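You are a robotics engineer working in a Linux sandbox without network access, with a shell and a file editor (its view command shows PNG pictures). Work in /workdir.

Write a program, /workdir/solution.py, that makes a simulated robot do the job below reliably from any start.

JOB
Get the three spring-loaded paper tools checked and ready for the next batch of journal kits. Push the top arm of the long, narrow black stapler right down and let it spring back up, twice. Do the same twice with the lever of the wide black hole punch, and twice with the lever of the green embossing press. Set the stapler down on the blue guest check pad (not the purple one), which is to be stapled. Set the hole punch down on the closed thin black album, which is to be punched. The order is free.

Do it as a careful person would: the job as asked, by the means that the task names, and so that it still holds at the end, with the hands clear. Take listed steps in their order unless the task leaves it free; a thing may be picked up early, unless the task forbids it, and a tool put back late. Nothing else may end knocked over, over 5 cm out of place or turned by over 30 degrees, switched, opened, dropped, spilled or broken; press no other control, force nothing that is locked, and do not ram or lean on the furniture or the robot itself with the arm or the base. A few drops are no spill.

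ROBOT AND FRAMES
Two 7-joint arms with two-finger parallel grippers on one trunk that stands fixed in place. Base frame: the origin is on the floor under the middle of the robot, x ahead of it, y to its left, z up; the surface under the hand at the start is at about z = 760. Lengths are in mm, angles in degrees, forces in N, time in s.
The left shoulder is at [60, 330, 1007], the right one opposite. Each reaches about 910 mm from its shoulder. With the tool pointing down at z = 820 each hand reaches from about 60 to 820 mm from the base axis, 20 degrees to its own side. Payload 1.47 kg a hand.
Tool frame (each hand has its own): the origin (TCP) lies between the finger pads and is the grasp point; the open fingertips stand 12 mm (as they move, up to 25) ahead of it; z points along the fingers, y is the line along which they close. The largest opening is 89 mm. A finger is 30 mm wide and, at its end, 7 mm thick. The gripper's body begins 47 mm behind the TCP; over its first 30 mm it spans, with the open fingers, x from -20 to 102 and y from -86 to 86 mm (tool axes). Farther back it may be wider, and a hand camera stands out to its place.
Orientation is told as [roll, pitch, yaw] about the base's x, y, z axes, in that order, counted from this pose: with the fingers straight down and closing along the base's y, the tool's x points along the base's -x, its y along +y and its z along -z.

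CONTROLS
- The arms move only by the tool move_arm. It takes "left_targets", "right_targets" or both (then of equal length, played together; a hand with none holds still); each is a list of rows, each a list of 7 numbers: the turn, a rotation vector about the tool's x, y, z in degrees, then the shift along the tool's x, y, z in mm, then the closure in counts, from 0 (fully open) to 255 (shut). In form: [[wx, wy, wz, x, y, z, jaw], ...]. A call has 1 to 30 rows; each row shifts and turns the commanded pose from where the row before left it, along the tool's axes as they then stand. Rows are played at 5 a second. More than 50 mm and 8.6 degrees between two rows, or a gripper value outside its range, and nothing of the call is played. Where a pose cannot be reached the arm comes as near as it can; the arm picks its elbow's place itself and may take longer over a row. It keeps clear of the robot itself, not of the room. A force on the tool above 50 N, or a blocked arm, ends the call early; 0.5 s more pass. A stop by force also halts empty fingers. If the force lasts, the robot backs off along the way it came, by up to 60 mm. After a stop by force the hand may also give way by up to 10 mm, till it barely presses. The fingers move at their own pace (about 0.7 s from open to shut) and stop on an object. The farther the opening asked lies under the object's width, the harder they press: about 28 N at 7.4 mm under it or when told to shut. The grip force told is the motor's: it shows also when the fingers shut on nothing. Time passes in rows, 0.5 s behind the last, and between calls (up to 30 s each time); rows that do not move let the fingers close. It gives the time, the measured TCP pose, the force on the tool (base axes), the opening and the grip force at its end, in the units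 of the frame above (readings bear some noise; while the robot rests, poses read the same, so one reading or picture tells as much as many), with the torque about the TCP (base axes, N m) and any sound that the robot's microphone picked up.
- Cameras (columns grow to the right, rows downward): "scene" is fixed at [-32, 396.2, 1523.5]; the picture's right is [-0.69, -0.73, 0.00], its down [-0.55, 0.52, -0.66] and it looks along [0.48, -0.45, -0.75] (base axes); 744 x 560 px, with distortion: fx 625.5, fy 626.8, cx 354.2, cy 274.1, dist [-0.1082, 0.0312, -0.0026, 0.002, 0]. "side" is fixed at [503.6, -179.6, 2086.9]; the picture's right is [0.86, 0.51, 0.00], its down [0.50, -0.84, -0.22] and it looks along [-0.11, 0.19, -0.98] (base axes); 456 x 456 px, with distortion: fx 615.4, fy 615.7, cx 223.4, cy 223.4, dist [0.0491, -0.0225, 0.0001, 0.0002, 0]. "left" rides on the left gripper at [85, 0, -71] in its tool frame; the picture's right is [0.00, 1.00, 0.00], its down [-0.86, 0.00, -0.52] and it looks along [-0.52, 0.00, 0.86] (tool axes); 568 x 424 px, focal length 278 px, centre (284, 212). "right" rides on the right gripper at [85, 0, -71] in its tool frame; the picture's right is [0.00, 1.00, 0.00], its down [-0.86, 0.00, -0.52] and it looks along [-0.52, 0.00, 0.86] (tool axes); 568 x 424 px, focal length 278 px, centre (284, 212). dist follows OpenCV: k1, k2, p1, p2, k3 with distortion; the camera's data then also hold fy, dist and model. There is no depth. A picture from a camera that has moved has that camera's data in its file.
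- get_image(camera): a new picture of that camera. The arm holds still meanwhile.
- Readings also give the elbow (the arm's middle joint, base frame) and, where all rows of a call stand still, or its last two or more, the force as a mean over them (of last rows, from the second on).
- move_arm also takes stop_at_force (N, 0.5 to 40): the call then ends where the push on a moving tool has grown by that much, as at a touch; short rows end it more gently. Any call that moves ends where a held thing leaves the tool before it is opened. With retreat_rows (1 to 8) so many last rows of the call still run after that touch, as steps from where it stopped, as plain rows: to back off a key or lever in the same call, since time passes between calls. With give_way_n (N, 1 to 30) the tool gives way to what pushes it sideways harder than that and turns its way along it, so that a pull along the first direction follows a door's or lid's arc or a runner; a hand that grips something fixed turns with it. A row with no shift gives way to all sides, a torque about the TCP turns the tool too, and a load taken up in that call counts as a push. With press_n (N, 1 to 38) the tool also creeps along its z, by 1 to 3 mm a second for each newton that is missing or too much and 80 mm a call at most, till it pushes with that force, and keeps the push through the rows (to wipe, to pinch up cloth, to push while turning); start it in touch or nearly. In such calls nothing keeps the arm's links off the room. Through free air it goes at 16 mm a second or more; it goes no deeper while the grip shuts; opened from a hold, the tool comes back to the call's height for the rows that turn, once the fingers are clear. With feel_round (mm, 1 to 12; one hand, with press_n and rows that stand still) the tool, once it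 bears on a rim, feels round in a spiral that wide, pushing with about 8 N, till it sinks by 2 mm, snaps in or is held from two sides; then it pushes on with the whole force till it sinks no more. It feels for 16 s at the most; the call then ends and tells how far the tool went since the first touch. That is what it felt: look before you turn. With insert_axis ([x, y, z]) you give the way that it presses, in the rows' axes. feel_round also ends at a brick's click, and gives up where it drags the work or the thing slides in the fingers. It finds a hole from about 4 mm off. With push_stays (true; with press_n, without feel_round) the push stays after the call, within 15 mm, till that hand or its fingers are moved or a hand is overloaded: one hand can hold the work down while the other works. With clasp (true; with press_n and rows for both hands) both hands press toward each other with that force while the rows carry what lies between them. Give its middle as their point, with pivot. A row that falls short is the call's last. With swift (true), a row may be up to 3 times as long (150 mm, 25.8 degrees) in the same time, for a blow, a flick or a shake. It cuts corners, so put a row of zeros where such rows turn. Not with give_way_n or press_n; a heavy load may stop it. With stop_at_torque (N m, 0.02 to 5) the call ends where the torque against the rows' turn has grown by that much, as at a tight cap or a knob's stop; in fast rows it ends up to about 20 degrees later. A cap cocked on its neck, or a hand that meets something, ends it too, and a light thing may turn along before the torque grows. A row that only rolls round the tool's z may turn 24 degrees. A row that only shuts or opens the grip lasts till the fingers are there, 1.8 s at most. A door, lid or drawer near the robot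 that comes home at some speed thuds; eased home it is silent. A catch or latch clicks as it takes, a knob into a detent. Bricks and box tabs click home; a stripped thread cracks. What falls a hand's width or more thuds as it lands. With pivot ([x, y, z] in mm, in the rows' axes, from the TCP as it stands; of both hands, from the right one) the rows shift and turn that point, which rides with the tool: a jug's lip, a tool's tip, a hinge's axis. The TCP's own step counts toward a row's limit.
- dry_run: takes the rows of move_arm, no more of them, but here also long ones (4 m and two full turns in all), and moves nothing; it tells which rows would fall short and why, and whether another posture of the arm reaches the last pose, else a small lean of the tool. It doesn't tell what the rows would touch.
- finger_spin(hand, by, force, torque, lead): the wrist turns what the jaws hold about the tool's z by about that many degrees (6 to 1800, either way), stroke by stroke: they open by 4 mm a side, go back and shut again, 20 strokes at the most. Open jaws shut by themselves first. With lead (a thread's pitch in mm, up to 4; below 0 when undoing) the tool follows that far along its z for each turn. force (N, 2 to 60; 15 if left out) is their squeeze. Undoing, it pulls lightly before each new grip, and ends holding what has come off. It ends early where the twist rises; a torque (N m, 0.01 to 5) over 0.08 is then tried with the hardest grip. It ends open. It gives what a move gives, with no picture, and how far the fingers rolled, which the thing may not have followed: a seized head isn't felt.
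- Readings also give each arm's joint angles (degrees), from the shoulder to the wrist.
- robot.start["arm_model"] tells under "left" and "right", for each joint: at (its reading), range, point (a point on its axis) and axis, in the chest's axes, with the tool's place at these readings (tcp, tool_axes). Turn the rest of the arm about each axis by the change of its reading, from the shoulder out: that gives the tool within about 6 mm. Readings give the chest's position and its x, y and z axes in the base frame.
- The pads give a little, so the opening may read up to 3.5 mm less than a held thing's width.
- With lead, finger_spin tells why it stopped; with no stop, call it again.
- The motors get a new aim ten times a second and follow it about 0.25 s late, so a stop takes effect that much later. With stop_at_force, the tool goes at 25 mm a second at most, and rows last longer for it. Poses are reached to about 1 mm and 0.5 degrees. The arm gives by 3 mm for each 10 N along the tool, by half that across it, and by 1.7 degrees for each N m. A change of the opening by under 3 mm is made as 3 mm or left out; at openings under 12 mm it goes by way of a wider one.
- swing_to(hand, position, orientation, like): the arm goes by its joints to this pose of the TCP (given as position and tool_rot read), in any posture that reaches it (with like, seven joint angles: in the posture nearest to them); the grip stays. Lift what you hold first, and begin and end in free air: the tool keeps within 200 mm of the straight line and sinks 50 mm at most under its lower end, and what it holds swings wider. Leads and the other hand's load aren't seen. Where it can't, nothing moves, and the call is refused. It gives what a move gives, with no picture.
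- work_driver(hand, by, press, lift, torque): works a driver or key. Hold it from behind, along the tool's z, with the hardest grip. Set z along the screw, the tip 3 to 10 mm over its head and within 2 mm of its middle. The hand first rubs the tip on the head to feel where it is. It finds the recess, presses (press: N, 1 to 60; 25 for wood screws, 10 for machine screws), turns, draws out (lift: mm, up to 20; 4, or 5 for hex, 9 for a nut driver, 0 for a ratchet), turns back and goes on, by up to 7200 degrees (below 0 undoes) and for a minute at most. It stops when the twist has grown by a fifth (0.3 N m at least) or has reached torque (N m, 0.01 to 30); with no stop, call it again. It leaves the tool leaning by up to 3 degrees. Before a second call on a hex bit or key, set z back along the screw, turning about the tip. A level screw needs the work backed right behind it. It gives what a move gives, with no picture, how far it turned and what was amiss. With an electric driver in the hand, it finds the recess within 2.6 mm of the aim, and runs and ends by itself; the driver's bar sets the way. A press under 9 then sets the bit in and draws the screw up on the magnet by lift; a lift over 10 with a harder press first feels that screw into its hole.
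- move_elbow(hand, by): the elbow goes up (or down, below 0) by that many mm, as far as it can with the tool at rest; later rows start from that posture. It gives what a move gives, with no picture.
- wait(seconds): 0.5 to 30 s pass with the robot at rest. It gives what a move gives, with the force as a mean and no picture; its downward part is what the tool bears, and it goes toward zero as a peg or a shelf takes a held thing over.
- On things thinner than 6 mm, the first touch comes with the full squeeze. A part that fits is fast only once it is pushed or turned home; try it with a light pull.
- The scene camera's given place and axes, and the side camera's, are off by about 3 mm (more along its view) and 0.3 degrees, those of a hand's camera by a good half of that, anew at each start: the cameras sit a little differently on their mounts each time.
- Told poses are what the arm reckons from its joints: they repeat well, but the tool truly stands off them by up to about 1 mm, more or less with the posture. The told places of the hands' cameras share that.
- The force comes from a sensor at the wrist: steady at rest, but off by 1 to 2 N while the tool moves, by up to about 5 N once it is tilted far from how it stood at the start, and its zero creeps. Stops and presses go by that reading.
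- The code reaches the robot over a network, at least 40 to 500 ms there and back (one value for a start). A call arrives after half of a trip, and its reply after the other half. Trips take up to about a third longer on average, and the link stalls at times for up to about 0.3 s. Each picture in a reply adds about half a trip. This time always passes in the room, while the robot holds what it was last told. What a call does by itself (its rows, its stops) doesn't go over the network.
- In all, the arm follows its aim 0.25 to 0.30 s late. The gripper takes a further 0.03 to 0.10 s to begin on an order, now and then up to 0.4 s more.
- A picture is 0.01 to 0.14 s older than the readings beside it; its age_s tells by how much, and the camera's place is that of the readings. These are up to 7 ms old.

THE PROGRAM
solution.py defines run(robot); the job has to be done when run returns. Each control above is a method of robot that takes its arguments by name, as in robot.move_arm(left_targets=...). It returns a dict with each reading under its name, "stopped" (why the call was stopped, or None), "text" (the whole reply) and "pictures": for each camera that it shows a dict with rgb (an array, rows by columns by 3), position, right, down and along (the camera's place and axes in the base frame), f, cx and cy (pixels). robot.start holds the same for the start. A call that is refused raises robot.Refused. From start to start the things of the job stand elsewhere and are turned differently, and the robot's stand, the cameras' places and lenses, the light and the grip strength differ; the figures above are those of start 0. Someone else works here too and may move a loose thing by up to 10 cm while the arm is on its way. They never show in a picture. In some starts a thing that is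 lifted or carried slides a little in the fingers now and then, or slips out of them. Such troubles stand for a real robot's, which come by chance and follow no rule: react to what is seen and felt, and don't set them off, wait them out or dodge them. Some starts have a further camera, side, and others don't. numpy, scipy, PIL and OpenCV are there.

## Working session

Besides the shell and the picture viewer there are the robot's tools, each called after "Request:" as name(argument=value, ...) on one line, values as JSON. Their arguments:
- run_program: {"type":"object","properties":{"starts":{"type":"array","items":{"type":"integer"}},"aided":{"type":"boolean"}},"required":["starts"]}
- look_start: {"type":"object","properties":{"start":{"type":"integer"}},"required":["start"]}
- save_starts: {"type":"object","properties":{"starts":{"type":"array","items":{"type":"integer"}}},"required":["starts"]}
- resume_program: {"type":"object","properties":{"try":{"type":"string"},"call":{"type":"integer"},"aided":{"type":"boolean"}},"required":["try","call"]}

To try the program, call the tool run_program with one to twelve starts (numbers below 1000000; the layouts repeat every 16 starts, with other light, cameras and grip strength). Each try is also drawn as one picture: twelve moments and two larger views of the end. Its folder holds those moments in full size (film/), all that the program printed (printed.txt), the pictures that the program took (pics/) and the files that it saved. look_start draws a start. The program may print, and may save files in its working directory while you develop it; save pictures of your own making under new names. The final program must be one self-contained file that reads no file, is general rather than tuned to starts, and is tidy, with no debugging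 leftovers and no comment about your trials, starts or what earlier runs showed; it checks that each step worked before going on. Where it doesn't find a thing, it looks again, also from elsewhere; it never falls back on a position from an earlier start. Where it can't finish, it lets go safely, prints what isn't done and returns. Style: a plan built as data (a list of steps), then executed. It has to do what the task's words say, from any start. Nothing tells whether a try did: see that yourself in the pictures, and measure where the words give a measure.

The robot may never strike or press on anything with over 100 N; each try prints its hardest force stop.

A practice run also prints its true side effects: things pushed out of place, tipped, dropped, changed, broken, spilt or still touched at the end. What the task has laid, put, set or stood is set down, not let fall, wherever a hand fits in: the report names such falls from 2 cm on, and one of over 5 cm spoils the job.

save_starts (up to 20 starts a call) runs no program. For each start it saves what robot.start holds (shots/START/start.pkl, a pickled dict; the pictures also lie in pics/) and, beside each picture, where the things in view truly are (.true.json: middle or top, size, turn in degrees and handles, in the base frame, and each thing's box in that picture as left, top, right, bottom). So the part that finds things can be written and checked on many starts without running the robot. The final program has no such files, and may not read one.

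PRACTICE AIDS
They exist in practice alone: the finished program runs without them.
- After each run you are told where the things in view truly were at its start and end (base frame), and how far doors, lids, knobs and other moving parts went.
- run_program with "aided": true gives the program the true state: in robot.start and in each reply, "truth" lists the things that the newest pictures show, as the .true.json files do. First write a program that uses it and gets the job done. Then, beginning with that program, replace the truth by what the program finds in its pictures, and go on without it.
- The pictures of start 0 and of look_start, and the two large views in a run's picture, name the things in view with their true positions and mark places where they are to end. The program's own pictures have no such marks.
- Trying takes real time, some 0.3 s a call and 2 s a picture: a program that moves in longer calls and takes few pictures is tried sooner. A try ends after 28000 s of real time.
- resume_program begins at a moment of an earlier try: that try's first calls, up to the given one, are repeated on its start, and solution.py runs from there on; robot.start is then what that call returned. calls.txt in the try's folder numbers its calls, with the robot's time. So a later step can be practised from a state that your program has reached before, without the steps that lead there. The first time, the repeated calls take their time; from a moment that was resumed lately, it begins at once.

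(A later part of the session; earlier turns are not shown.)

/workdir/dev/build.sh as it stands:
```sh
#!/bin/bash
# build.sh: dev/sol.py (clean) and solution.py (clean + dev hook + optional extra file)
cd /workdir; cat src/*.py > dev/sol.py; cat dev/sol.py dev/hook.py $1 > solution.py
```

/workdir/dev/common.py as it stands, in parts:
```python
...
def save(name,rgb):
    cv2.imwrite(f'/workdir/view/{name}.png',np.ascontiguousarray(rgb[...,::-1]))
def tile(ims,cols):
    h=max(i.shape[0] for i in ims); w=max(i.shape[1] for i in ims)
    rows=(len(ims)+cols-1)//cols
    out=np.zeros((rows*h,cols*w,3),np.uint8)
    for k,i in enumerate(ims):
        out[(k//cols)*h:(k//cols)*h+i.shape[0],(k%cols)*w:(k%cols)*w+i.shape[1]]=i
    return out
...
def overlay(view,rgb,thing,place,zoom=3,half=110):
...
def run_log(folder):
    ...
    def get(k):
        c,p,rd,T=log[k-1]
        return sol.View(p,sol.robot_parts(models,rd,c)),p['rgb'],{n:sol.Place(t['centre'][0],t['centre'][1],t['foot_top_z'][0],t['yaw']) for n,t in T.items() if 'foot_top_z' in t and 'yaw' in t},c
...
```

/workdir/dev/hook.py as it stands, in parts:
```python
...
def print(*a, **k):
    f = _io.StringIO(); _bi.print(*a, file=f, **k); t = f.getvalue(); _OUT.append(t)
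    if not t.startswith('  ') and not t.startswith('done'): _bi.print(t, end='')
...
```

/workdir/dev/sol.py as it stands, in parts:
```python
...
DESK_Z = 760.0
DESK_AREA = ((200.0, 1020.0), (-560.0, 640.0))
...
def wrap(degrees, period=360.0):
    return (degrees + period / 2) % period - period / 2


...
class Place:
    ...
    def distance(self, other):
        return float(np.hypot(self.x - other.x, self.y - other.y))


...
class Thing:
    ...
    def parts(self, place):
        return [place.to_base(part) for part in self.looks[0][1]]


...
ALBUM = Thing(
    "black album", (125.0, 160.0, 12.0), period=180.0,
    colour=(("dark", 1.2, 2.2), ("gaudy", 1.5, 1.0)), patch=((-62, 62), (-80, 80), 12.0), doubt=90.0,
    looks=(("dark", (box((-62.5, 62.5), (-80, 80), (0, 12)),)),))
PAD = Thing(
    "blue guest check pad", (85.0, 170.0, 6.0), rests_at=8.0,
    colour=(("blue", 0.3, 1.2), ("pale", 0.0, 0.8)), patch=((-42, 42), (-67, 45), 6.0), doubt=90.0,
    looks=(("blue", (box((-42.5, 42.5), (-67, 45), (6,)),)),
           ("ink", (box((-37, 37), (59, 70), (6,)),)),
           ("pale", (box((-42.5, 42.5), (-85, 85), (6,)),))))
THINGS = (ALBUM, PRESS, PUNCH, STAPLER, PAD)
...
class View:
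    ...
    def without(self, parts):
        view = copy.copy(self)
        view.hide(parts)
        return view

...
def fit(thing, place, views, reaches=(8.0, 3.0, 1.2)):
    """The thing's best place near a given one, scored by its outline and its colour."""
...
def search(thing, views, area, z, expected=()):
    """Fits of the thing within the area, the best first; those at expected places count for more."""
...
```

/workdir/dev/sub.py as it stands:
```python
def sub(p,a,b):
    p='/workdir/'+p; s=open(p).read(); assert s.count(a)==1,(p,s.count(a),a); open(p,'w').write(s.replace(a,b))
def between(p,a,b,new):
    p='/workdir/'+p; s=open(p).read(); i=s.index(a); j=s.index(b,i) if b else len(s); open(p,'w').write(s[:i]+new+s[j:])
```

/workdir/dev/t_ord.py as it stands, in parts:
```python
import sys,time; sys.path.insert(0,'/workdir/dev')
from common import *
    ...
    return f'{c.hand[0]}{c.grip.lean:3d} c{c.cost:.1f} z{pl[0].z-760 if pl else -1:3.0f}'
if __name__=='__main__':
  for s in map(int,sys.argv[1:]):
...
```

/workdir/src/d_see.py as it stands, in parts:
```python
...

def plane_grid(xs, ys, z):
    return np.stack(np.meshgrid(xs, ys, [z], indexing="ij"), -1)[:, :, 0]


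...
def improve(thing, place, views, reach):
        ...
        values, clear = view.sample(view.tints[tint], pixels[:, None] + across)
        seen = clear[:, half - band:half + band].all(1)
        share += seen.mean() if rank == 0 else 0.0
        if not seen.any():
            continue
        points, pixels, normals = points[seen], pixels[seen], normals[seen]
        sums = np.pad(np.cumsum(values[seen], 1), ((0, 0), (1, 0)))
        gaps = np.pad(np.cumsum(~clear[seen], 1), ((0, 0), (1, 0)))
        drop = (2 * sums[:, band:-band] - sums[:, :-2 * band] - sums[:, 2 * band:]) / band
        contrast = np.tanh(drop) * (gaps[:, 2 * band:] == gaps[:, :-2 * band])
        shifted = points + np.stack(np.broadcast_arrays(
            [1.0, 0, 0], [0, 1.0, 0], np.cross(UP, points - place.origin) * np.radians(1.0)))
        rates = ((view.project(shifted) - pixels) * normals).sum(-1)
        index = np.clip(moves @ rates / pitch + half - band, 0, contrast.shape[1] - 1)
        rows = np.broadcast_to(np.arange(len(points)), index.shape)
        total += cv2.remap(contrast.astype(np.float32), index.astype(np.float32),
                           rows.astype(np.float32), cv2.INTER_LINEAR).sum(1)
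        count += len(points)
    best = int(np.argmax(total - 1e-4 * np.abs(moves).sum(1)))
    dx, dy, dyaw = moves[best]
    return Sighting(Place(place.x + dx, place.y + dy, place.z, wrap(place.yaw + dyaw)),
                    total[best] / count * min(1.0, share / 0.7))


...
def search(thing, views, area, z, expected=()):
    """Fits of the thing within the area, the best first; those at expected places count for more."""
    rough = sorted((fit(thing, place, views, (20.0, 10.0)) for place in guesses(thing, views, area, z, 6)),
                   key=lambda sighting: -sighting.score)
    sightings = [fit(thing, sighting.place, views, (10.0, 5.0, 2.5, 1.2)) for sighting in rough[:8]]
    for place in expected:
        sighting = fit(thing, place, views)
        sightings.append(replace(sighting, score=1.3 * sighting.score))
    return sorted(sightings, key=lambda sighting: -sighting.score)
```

```bash
cd /workdir/dev; cat > bench.py <<'E'
"""bench.py survey|close THING [module]: replays logged searches against the truth"""
import sys,time,re,importlib; sys.path.insert(0,'/workdir/dev')
from common import *
import sol
from sol import *
from multiprocessing import Pool
RUNS=sorted(os.path.basename(os.path.dirname(f)) for f in glob.glob('/workdir/runs/*/log.pkl'))
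RUNS=[r for r in RUNS if not r.startswith('007')]
def text(r):
    f=f'/workdir/runs/{r}/dev.txt'
    return open(f if os.path.exists(f) else f'/workdir/runs/{r}/printed.txt').read()
def judge(th,res,t):
    good=lambda q:q.place.distance(t)<10 and abs(wrap(q.place.yaw-t.yaw,th.period))<8
    g=max([q for q in res if good(q)],key=lambda q:q.score,default=None)
    near=max([q.score for q in res if not good(q) and q.place.distance(t)<50]+[0]); far=max([q.score for q in res if q.place.distance(t)>=50]+[0])
    return (g.score if g else 0,near,far,g.place.distance(t) if g else 0,abs(wrap(g.place.yaw-t.yaw,th.period)) if g else 0)
def survey(a):
    r,name,side=a; th=getattr(sol,name); get,n=run_log(r); G=[get(k) for k in range(1,7)]
    if len({g[3] for g in G})<4: G=G[:5]
    T=G[-1][2]; views=[g[0] for g in G if side or g[3]!='side']
    cov=[p for o in THINGS[:THINGS.index(th)] if o is not PAD and o.name in T and not (o is ALBUM and th is PAD) for p in o.parts(T[o.name])]
    return (r,)+judge(th,search(th,[v.without(cov) for v in views],DESK_AREA,DESK_Z+th.rests_at),T[th.name])
def close(a):
    r,name=a; th=getattr(sol,name); get,n=run_log(r); out=[]
    for k in map(int,re.findall(r'see#(\d+) '+th.name[:9]+' v1 ',text(r))):
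        v,rgb,T,c=get(k); t=T[th.name]; t=replace(t,z=760.)
        cov=[p for o in THINGS if o not in (th,PAD) and o.name in T for p in o.parts(T[o.name])]; v=v.without(cov)
        res=search(th,[v],[(m-130,m+130) for m in (t.x,t.y)],760.)+[fit(th,replace(t,x=t.x+2,y=t.y-2,yaw=t.yaw+1),[v])]
        out.append((f'{r}#{k}',)+judge(th,res,t))
    return out
if __name__=='__main__':
    t0=time.time()
    for name in sys.argv[2:]:
        with Pool(2) as P:
            if sys.argv[1]=='survey': R=P.map(survey,[(r,name,i%2) for i,r in enumerate(RUNS)])
            else: R=sum(P.map(close,[(r,name) for r in RUNS]),[])
        A=np.array([x[1:] for x in R]); ratio=A[:,0]/np.maximum(np.maximum(A[:,1],A[:,2]),.05)
        print(name,len(R),'true min/mean %.2f %.2f | near max %.2f far max %.2f | ratio min/10%%/med %.2f %.2f %.2f | err mean/max %.1f %.1f ang %.1f %.1f'%(A[:,0].min(),A[:,0].mean(),A[:,1].max(),A[:,2].max(),ratio.min(),np.percentile(ratio,10),np.median(ratio),A[:,3].mean(),A[:,3].max(),A[:,4].mean(),A[:,4].max()),'%.0fs'%(time.time()-t0))
        print('   worst:',' '.join('%s %.2f/%.2f/%.2f'%(R[i][0].replace('_start','s'),*A[i,:3]) for i in np.argsort(ratio)[:4]),flush=True)
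E
export OMP_NUM_THREADS=1; python3 bench.py survey PUNCH STAPLER PRESS; python3 bench.py close PUNCH STAPLER PRESS
```

```text
PUNCH 12 true min/mean 0.50 0.64 | near max 0.54 far max 0.62 | ratio min/10%/med 0.92 1.02 1.31 | err mean/max 1.5 3.1 ang 0.5 1.5 8s
   worst: 009s25 0.50/0.00/0.55 009s22 0.61/0.00/0.62 008s15 0.69/0.54/0.42 008s2 0.62/0.48/0.00
STAPLER 12 true min/mean 0.48 0.62 | near max 0.61 far max 0.35 | ratio min/10%/med 0.99 1.15 1.19 | err mean/max 1.8 3.8 ang 0.7 1.1 11s
   worst: 009s24 0.61/0.61/0.31 009s21 0.50/0.43/0.30 009s27 0.48/0.41/0.27 008s15 0.64/0.54/0.35
PRESS 12 true min/mean 0.49 0.60 | near max 0.46 far max 0.22 | ratio min/10%/med 1.34 1.36 1.49 | err mean/max 1.5 2.8 ang 0.3 1.5 19s
   worst: 008s15 0.55/0.41/0.17 009s21 0.49/0.36/0.00 009s22 0.59/0.43/0.14 009s20 0.55/0.39/0.00
PUNCH 65 true min/mean 0.38 0.70 | near max 0.62 far max 0.50 | ratio min/10%/med 0.80 1.20 1.61 | err mean/max 2.1 5.3 ang 0.6 3.3 10s
   worst: 008s2#12 0.38/0.48/0.00 008s2#17 0.40/0.47/0.00 009s30#11 0.53/0.51/0.00 008s15#10 0.55/0.50/0.00
STAPLER 75 true min/mean 0.44 0.73 | near max 0.82 far max 0.55 | ratio min/10%/med 0.93 1.02 1.44 | err mean/max 1.9 5.7 ang 0.5 4.1 16s
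   worst: 009s24#33 0.44/0.47/0.19 009s27#27 0.51/0.54/0.47 008s1#20 0.64/0.65/0.32 009s24#32 0.52/0.52/0.16
PRESS 36 true min/mean 0.45 0.61 | near max 0.52 far max 0.24 | ratio min/10%/med 1.30 1.31 1.66 | err mean/max 1.9 3.6 ang 0.3 1.0 22s
   worst: 009s22#18 0.62/0.48/0.21 009s20#13 0.61/0.47/0.20 009s30#13 0.68/0.52/0.23 008s15#13 0.49/0.37/0.17
```

```bash
cd /workdir/dev; cat > t_look.py <<'E'
import sys; sys.path.insert(0,'/workdir/dev')
from common import *
from sol import *
th=globals()[sys.argv[1]]; ims=[]
for a in sys.argv[2:]:
  r,ks=a.split(':'); get,n=run_log(r)
  for k in map(int,ks.split(',')):
    v,rgb,T,c=get(k if k>0 else n+k); t=T[th.name]; f=fit(th,t,[v],(3,1.2))
    ims.append(overlay(v,rgb,th,f.place,zoom=3,half=100))
    cv2.putText(ims[-1],f'{r[9:]}#{k} {c} {f.score:.2f}',(5,20),0,.55,(255,255,0),2)
save('a',tile(ims,5))
E
OMP_NUM_THREADS=1 python3 t_look.py STAPLER 009_start24:1,3,4,5,6,7,12,32,33 009_start27:1,5,27 009_start21:1,5 008_start1:20
```

```text
(no output)
```

View /workdir/view/a.png

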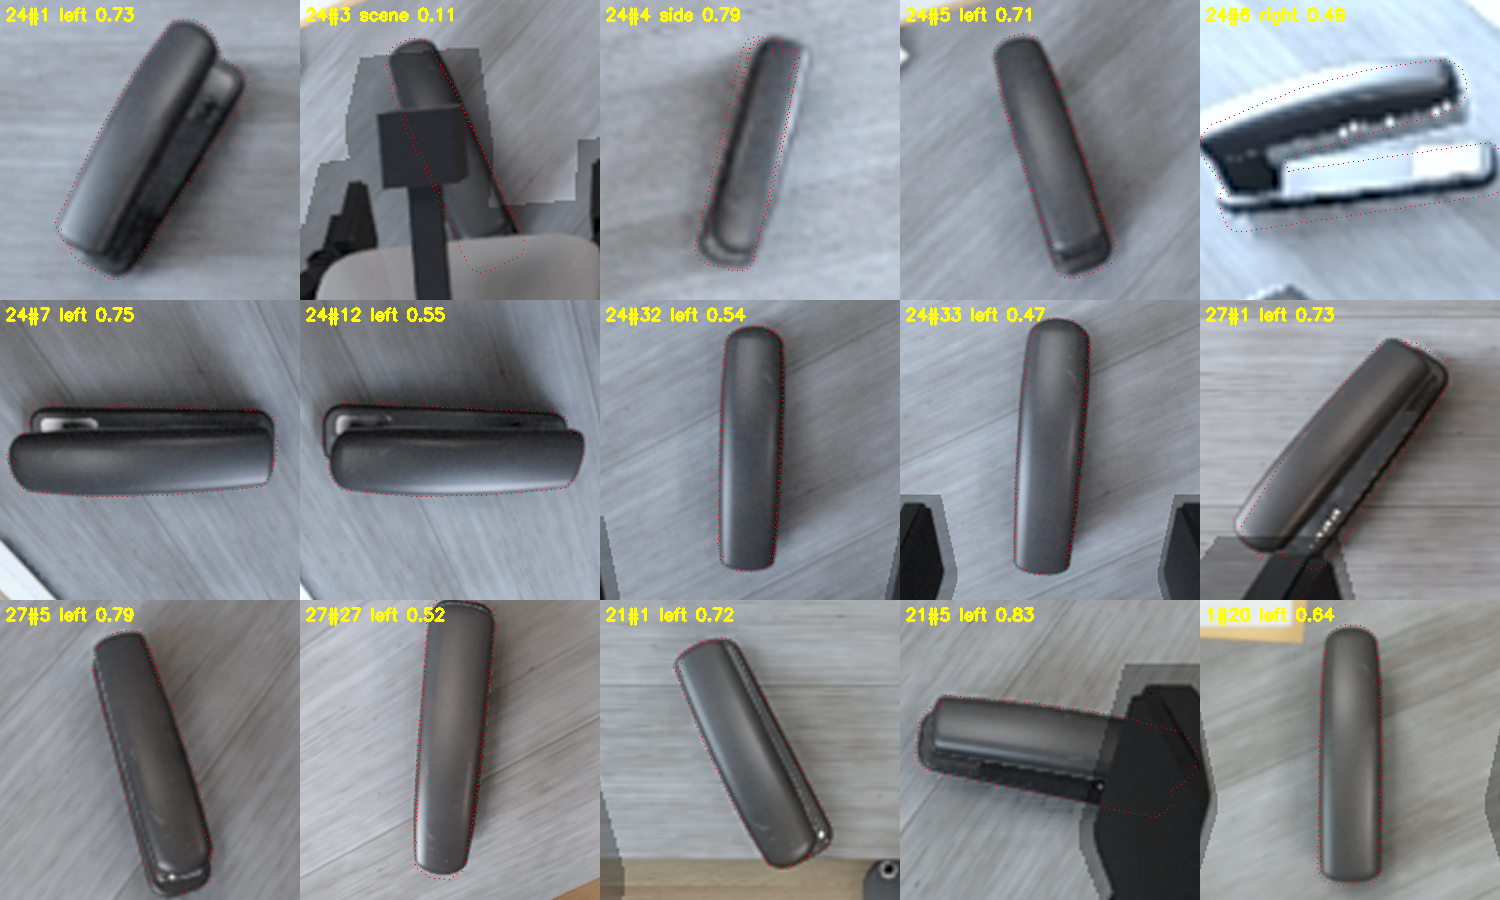

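```bash
cd /workdir/dev; python3 - <<'E'
from sub import *
sub('src/d_see.py','''        drop = (2 * sums[:, band:-band] - sums[:, :-2 * band] - sums[:, 2 * band:]) / band
        contrast = np.tanh(drop) * (gaps[:, 2 * band:] == gaps[:, :-2 * band])
''','''        centres = np.arange(band, sums.shape[1] - band)
        broad, fine = ((2 * sums[:, centres] - sums[:, centres - wide] - sums[:, centres + wide]) / wide
                       for wide in (band, max(int(round(band * PAR['fine'])), 1)))
        contrast = PAR['f'](broad, fine) * (gaps[:, 2 * band:] == gaps[:, :-2 * band])
''')
sub('src/d_see.py',"def plane_grid(","import os\nPAR = dict(fine=0.4, f=lambda b, f: np.tanh(b)); PAR.update(eval(os.environ.get('PAR', '{}')))\ndef plane_grid(")
E
./build.sh; export OMP_NUM_THREADS=1; for P in "dict(f=lambda b,f:np.tanh(2*b))" "dict(f=lambda b,f:np.tanh(2.5*f))" "dict(f=lambda b,f:np.tanh(b+1.5*f))" "dict(f=lambda b,f:np.tanh(np.maximum(np.maximum(1.2*b,2.5*f),-1.2*f))*1.2-.2)" "dict(f=lambda b,f:np.tanh(np.maximum(b+1.5*f,-1.2*f)**2))"; do echo "$P"; PAR="$P" python3 bench.py survey PUNCH STAPLER | grep -v worst; PAR="$P" python3 bench.py close PUNCH STAPLER | grep -v worst; done
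```

```text
dict(f=lambda b,f:np.tanh(2*b))
PUNCH 12 true min/mean 0.62 0.77 | near max 0.68 far max 0.76 | ratio min/10%/med 1.02 1.05 1.33 | err mean/max 1.8 3.2 ang 0.6 1.2 8s
STAPLER 12 true min/mean 0.60 0.75 | near max 0.74 far max 0.44 | ratio min/10%/med 0.97 1.09 1.15 | err mean/max 2.1 4.7 ang 0.9 2.4 11s
PUNCH 65 true min/mean 0.47 0.84 | near max 0.72 far max 0.53 | ratio min/10%/med 0.84 1.28 1.56 | err mean/max 2.3 6.0 ang 0.6 3.4 11s
STAPLER 75 true min/mean 0.55 0.87 | near max 0.96 far max 0.61 | ratio min/10%/med 0.92 1.00 1.32 | err mean/max 2.1 7.5 ang 0.7 6.9 17s
dict(f=lambda b,f:np.tanh(2.5*f))
PUNCH 12 true min/mean 0.46 0.64 | near max 0.53 far max 0.54 | ratio min/10%/med 0.86 1.14 1.34 | err mean/max 1.6 2.5 ang 0.5 1.5 8s
STAPLER 12 true min/mean 0.43 0.61 | near max 0.63 far max 0.34 | ratio min/10%/med 1.02 1.07 1.25 | err mean/max 1.9 3.6 ang 0.7 2.9 12s
PUNCH 65 true min/mean 0.44 0.74 | near max 0.64 far max 0.51 | ratio min/10%/med 0.87 1.20 1.62 | err mean/max 2.3 6.4 ang 0.4 1.8 11s
STAPLER 75 true min/mean 0.38 0.75 | near max 0.88 far max 0.57 | ratio min/10%/med 0.91 1.02 1.53 | err mean/max 2.2 9.6 ang 0.5 3.3 18s
dict(f=lambda b,f:np.tanh(b+1.5*f))
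PUNCH 12 true min/mean 0.58 0.73 | near max 0.64 far max 0.65 | ratio min/10%/med 0.99 1.14 1.34 | err mean/max 1.6 3.1 ang 0.6 1.5 8s
STAPLER 12 true min/mean 0.56 0.71 | near max 0.70 far max 0.40 | ratio min/10%/med 0.99 1.11 1.18 | err mean/max 2.1 4.5 ang 0.9 1.8 12s
PUNCH 65 true min/mean 0.46 0.81 | near max 0.70 far max 0.53 | ratio min/10%/med 0.85 1.25 1.58 | err mean/max 2.2 5.8 ang 0.6 3.8 11s
STAPLER 75 true min/mean 0.51 0.85 | near max 0.94 far max 0.58 | ratio min/10%/med 0.94 1.01 1.43 | err mean/max 1.9 5.2 ang 0.5 2.2 17s
dict(f=lambda b,f:np.tanh(np.maximum(np.maximum(1.2*b,2.5*f),-1.2*f))*1.2-.2)
PUNCH 12 true min/mean 0.62 0.73 | near max 0.53 far max 0.80 | ratio min/10%/med 0.86 0.99 1.44 | err mean/max 1.4 2.7 ang 0.4 1.2 8s
STAPLER 12 true min/mean 0.62 0.72 | near max 0.71 far max 0.38 | ratio min/10%/med 1.04 1.10 1.19 | err mean/max 1.9 3.8 ang 0.5 1.1 12s
PUNCH 65 true min/mean 0.52 0.80 | near max 0.63 far max 0.48 | ratio min/10%/med 1.22 1.44 1.84 | err mean/max 2.3 5.6 ang 0.5 1.8 11s
STAPLER 75 true min/mean 0.60 0.81 | near max 0.88 far max 0.59 | ratio min/10%/med 1.00 1.04 1.44 | err mean/max 2.0 5.4 ang 0.4 1.3 18s
dict(f=lambda b,f:np.tanh(np.maximum(b+1.5*f,-1.2*f)**2))
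PUNCH 12 true min/mean 0.69 0.79 | near max 0.63 far max 0.84 | ratio min/10%/med 0.87 1.00 1.36 | err mean/max 1.5 3.1 ang 0.5 1.5 8s
STAPLER 12 true min/mean 0.68 0.79 | near max 0.78 far max 0.47 | ratio min/10%/med 1.03 1.08 1.17 | err mean/max 1.9 3.8 ang 0.5 1.4 12s
PUNCH 65 true min/mean 0.61 0.87 | near max 0.71 far max 0.55 | ratio min/10%/med 1.21 1.32 1.65 | err mean/max 2.1 5.2 ang 0.6 2.4 11s
STAPLER 75 true min/mean 0.65 0.88 | near max 0.95 far max 0.64 | ratio min/10%/med 0.99 1.04 1.40 | err mean/max 2.0 5.4 ang 0.6 2.2 17s
```

```bash
cd /workdir/dev; python3 - <<'E'
from sub import *
sub('src/d_see.py',"import os\nPAR = dict(fine=0.4, f=lambda b, f: np.tanh(b)); PAR.update(eval(os.environ.get('PAR', '{}')))\n","")
sub('src/d_see.py',"max(int(round(band * PAR['fine'])), 1)))","max(round(0.4 * band), 1)))")
sub('src/d_see.py',"""        contrast = PAR['f'](broad, fine) * (gaps[:, 2 * band:] == gaps[:, :-2 * band])
""","""        edges = np.tanh(np.max([1.2 * broad, 2.5 * fine, -1.2 * fine], 0))    # a glinting rim counts too
        contrast = (1.2 * edges - 0.2) * (gaps[:, 2 * band:] == gaps[:, :-2 * band])
""")
sub('src/d_see.py',"min(1.0, share / 0.7))","min(1.0, share / (0.7 * np.sqrt(len(views)))))")
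sub('src/d_see.py',"score=1.3 * sighting.score","score=1.15 * sighting.score")
E
./build.sh; export OMP_NUM_THREADS=1; python3 bench.py survey PUNCH STAPLER PRESS ALBUM PAD; python3 bench.py close PRESS; python3 t_look.py PUNCH 009_start19:0,-1,-2,-3 009_start21:0,-1,-2,-3 009_start24:0,-1,-2,-3 009_start30:0,-1,-3
```

```text
PUNCH 12 true min/mean 0.62 0.73 | near max 0.53 far max 0.69 | ratio min/10%/med 1.00 1.06 1.44 | err mean/max 1.4 2.7 ang 0.4 1.2 8s
   worst: 009s21 0.69/0.00/0.69 009s25 0.62/0.00/0.59 009s22 0.68/0.00/0.62 009s24 0.77/0.46/0.57
STAPLER 12 true min/mean 0.62 0.72 | near max 0.71 far max 0.38 | ratio min/10%/med 1.04 1.10 1.19 | err mean/max 1.9 3.8 ang 0.5 1.1 11s
   worst: 009s24 0.74/0.71/0.35 009s27 0.62/0.56/0.26 009s21 0.71/0.64/0.37 009s22 0.74/0.65/0.30
PRESS 12 true min/mean 0.53 0.65 | near max 0.47 far max 0.16 | ratio min/10%/med 1.40 1.42 1.54 | err mean/max 1.4 3.4 ang 0.4 1.5 18s
   worst: 009s21 0.53/0.38/0.00 009s22 0.62/0.44/0.09 008s15 0.59/0.41/0.10 009s20 0.61/0.43/0.00
ALBUM 12 true min/mean 0.84 0.90 | near max 0.57 far max 0.51 | ratio min/10%/med 1.55 1.73 1.95 | err mean/max 1.9 4.6 ang 0.4 0.6 22s
   worst: 009s24 0.88/0.57/0.46 009s19 0.90/0.52/0.32 009s25 0.91/0.42/0.51 009s21 0.84/0.42/0.46
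PAD 12 true min/mean 0.62 0.74 | near max 0.61 far max 0.34 | ratio min/10%/med 1.25 1.29 1.32 | err mean/max 2.2 4.7 ang 0.4 1.0 29s
   worst: 008s1 0.67/0.53/0.22 009s20 0.68/0.53/0.00 009s24 0.75/0.58/0.22 009s25 0.77/0.59/0.26
PRESS 36 true min/mean 0.50 0.67 | near max 0.52 far max 0.24 | ratio min/10%/med 1.38 1.43 1.68 | err mean/max 1.8 3.3 ang 0.3 1.3 6s
   worst: 009s30#13 0.72/0.52/0.24 009s22#18 0.63/0.45/0.07 009s20#13 0.63/0.45/0.18 009s24#18 0.67/0.47/0.07
```

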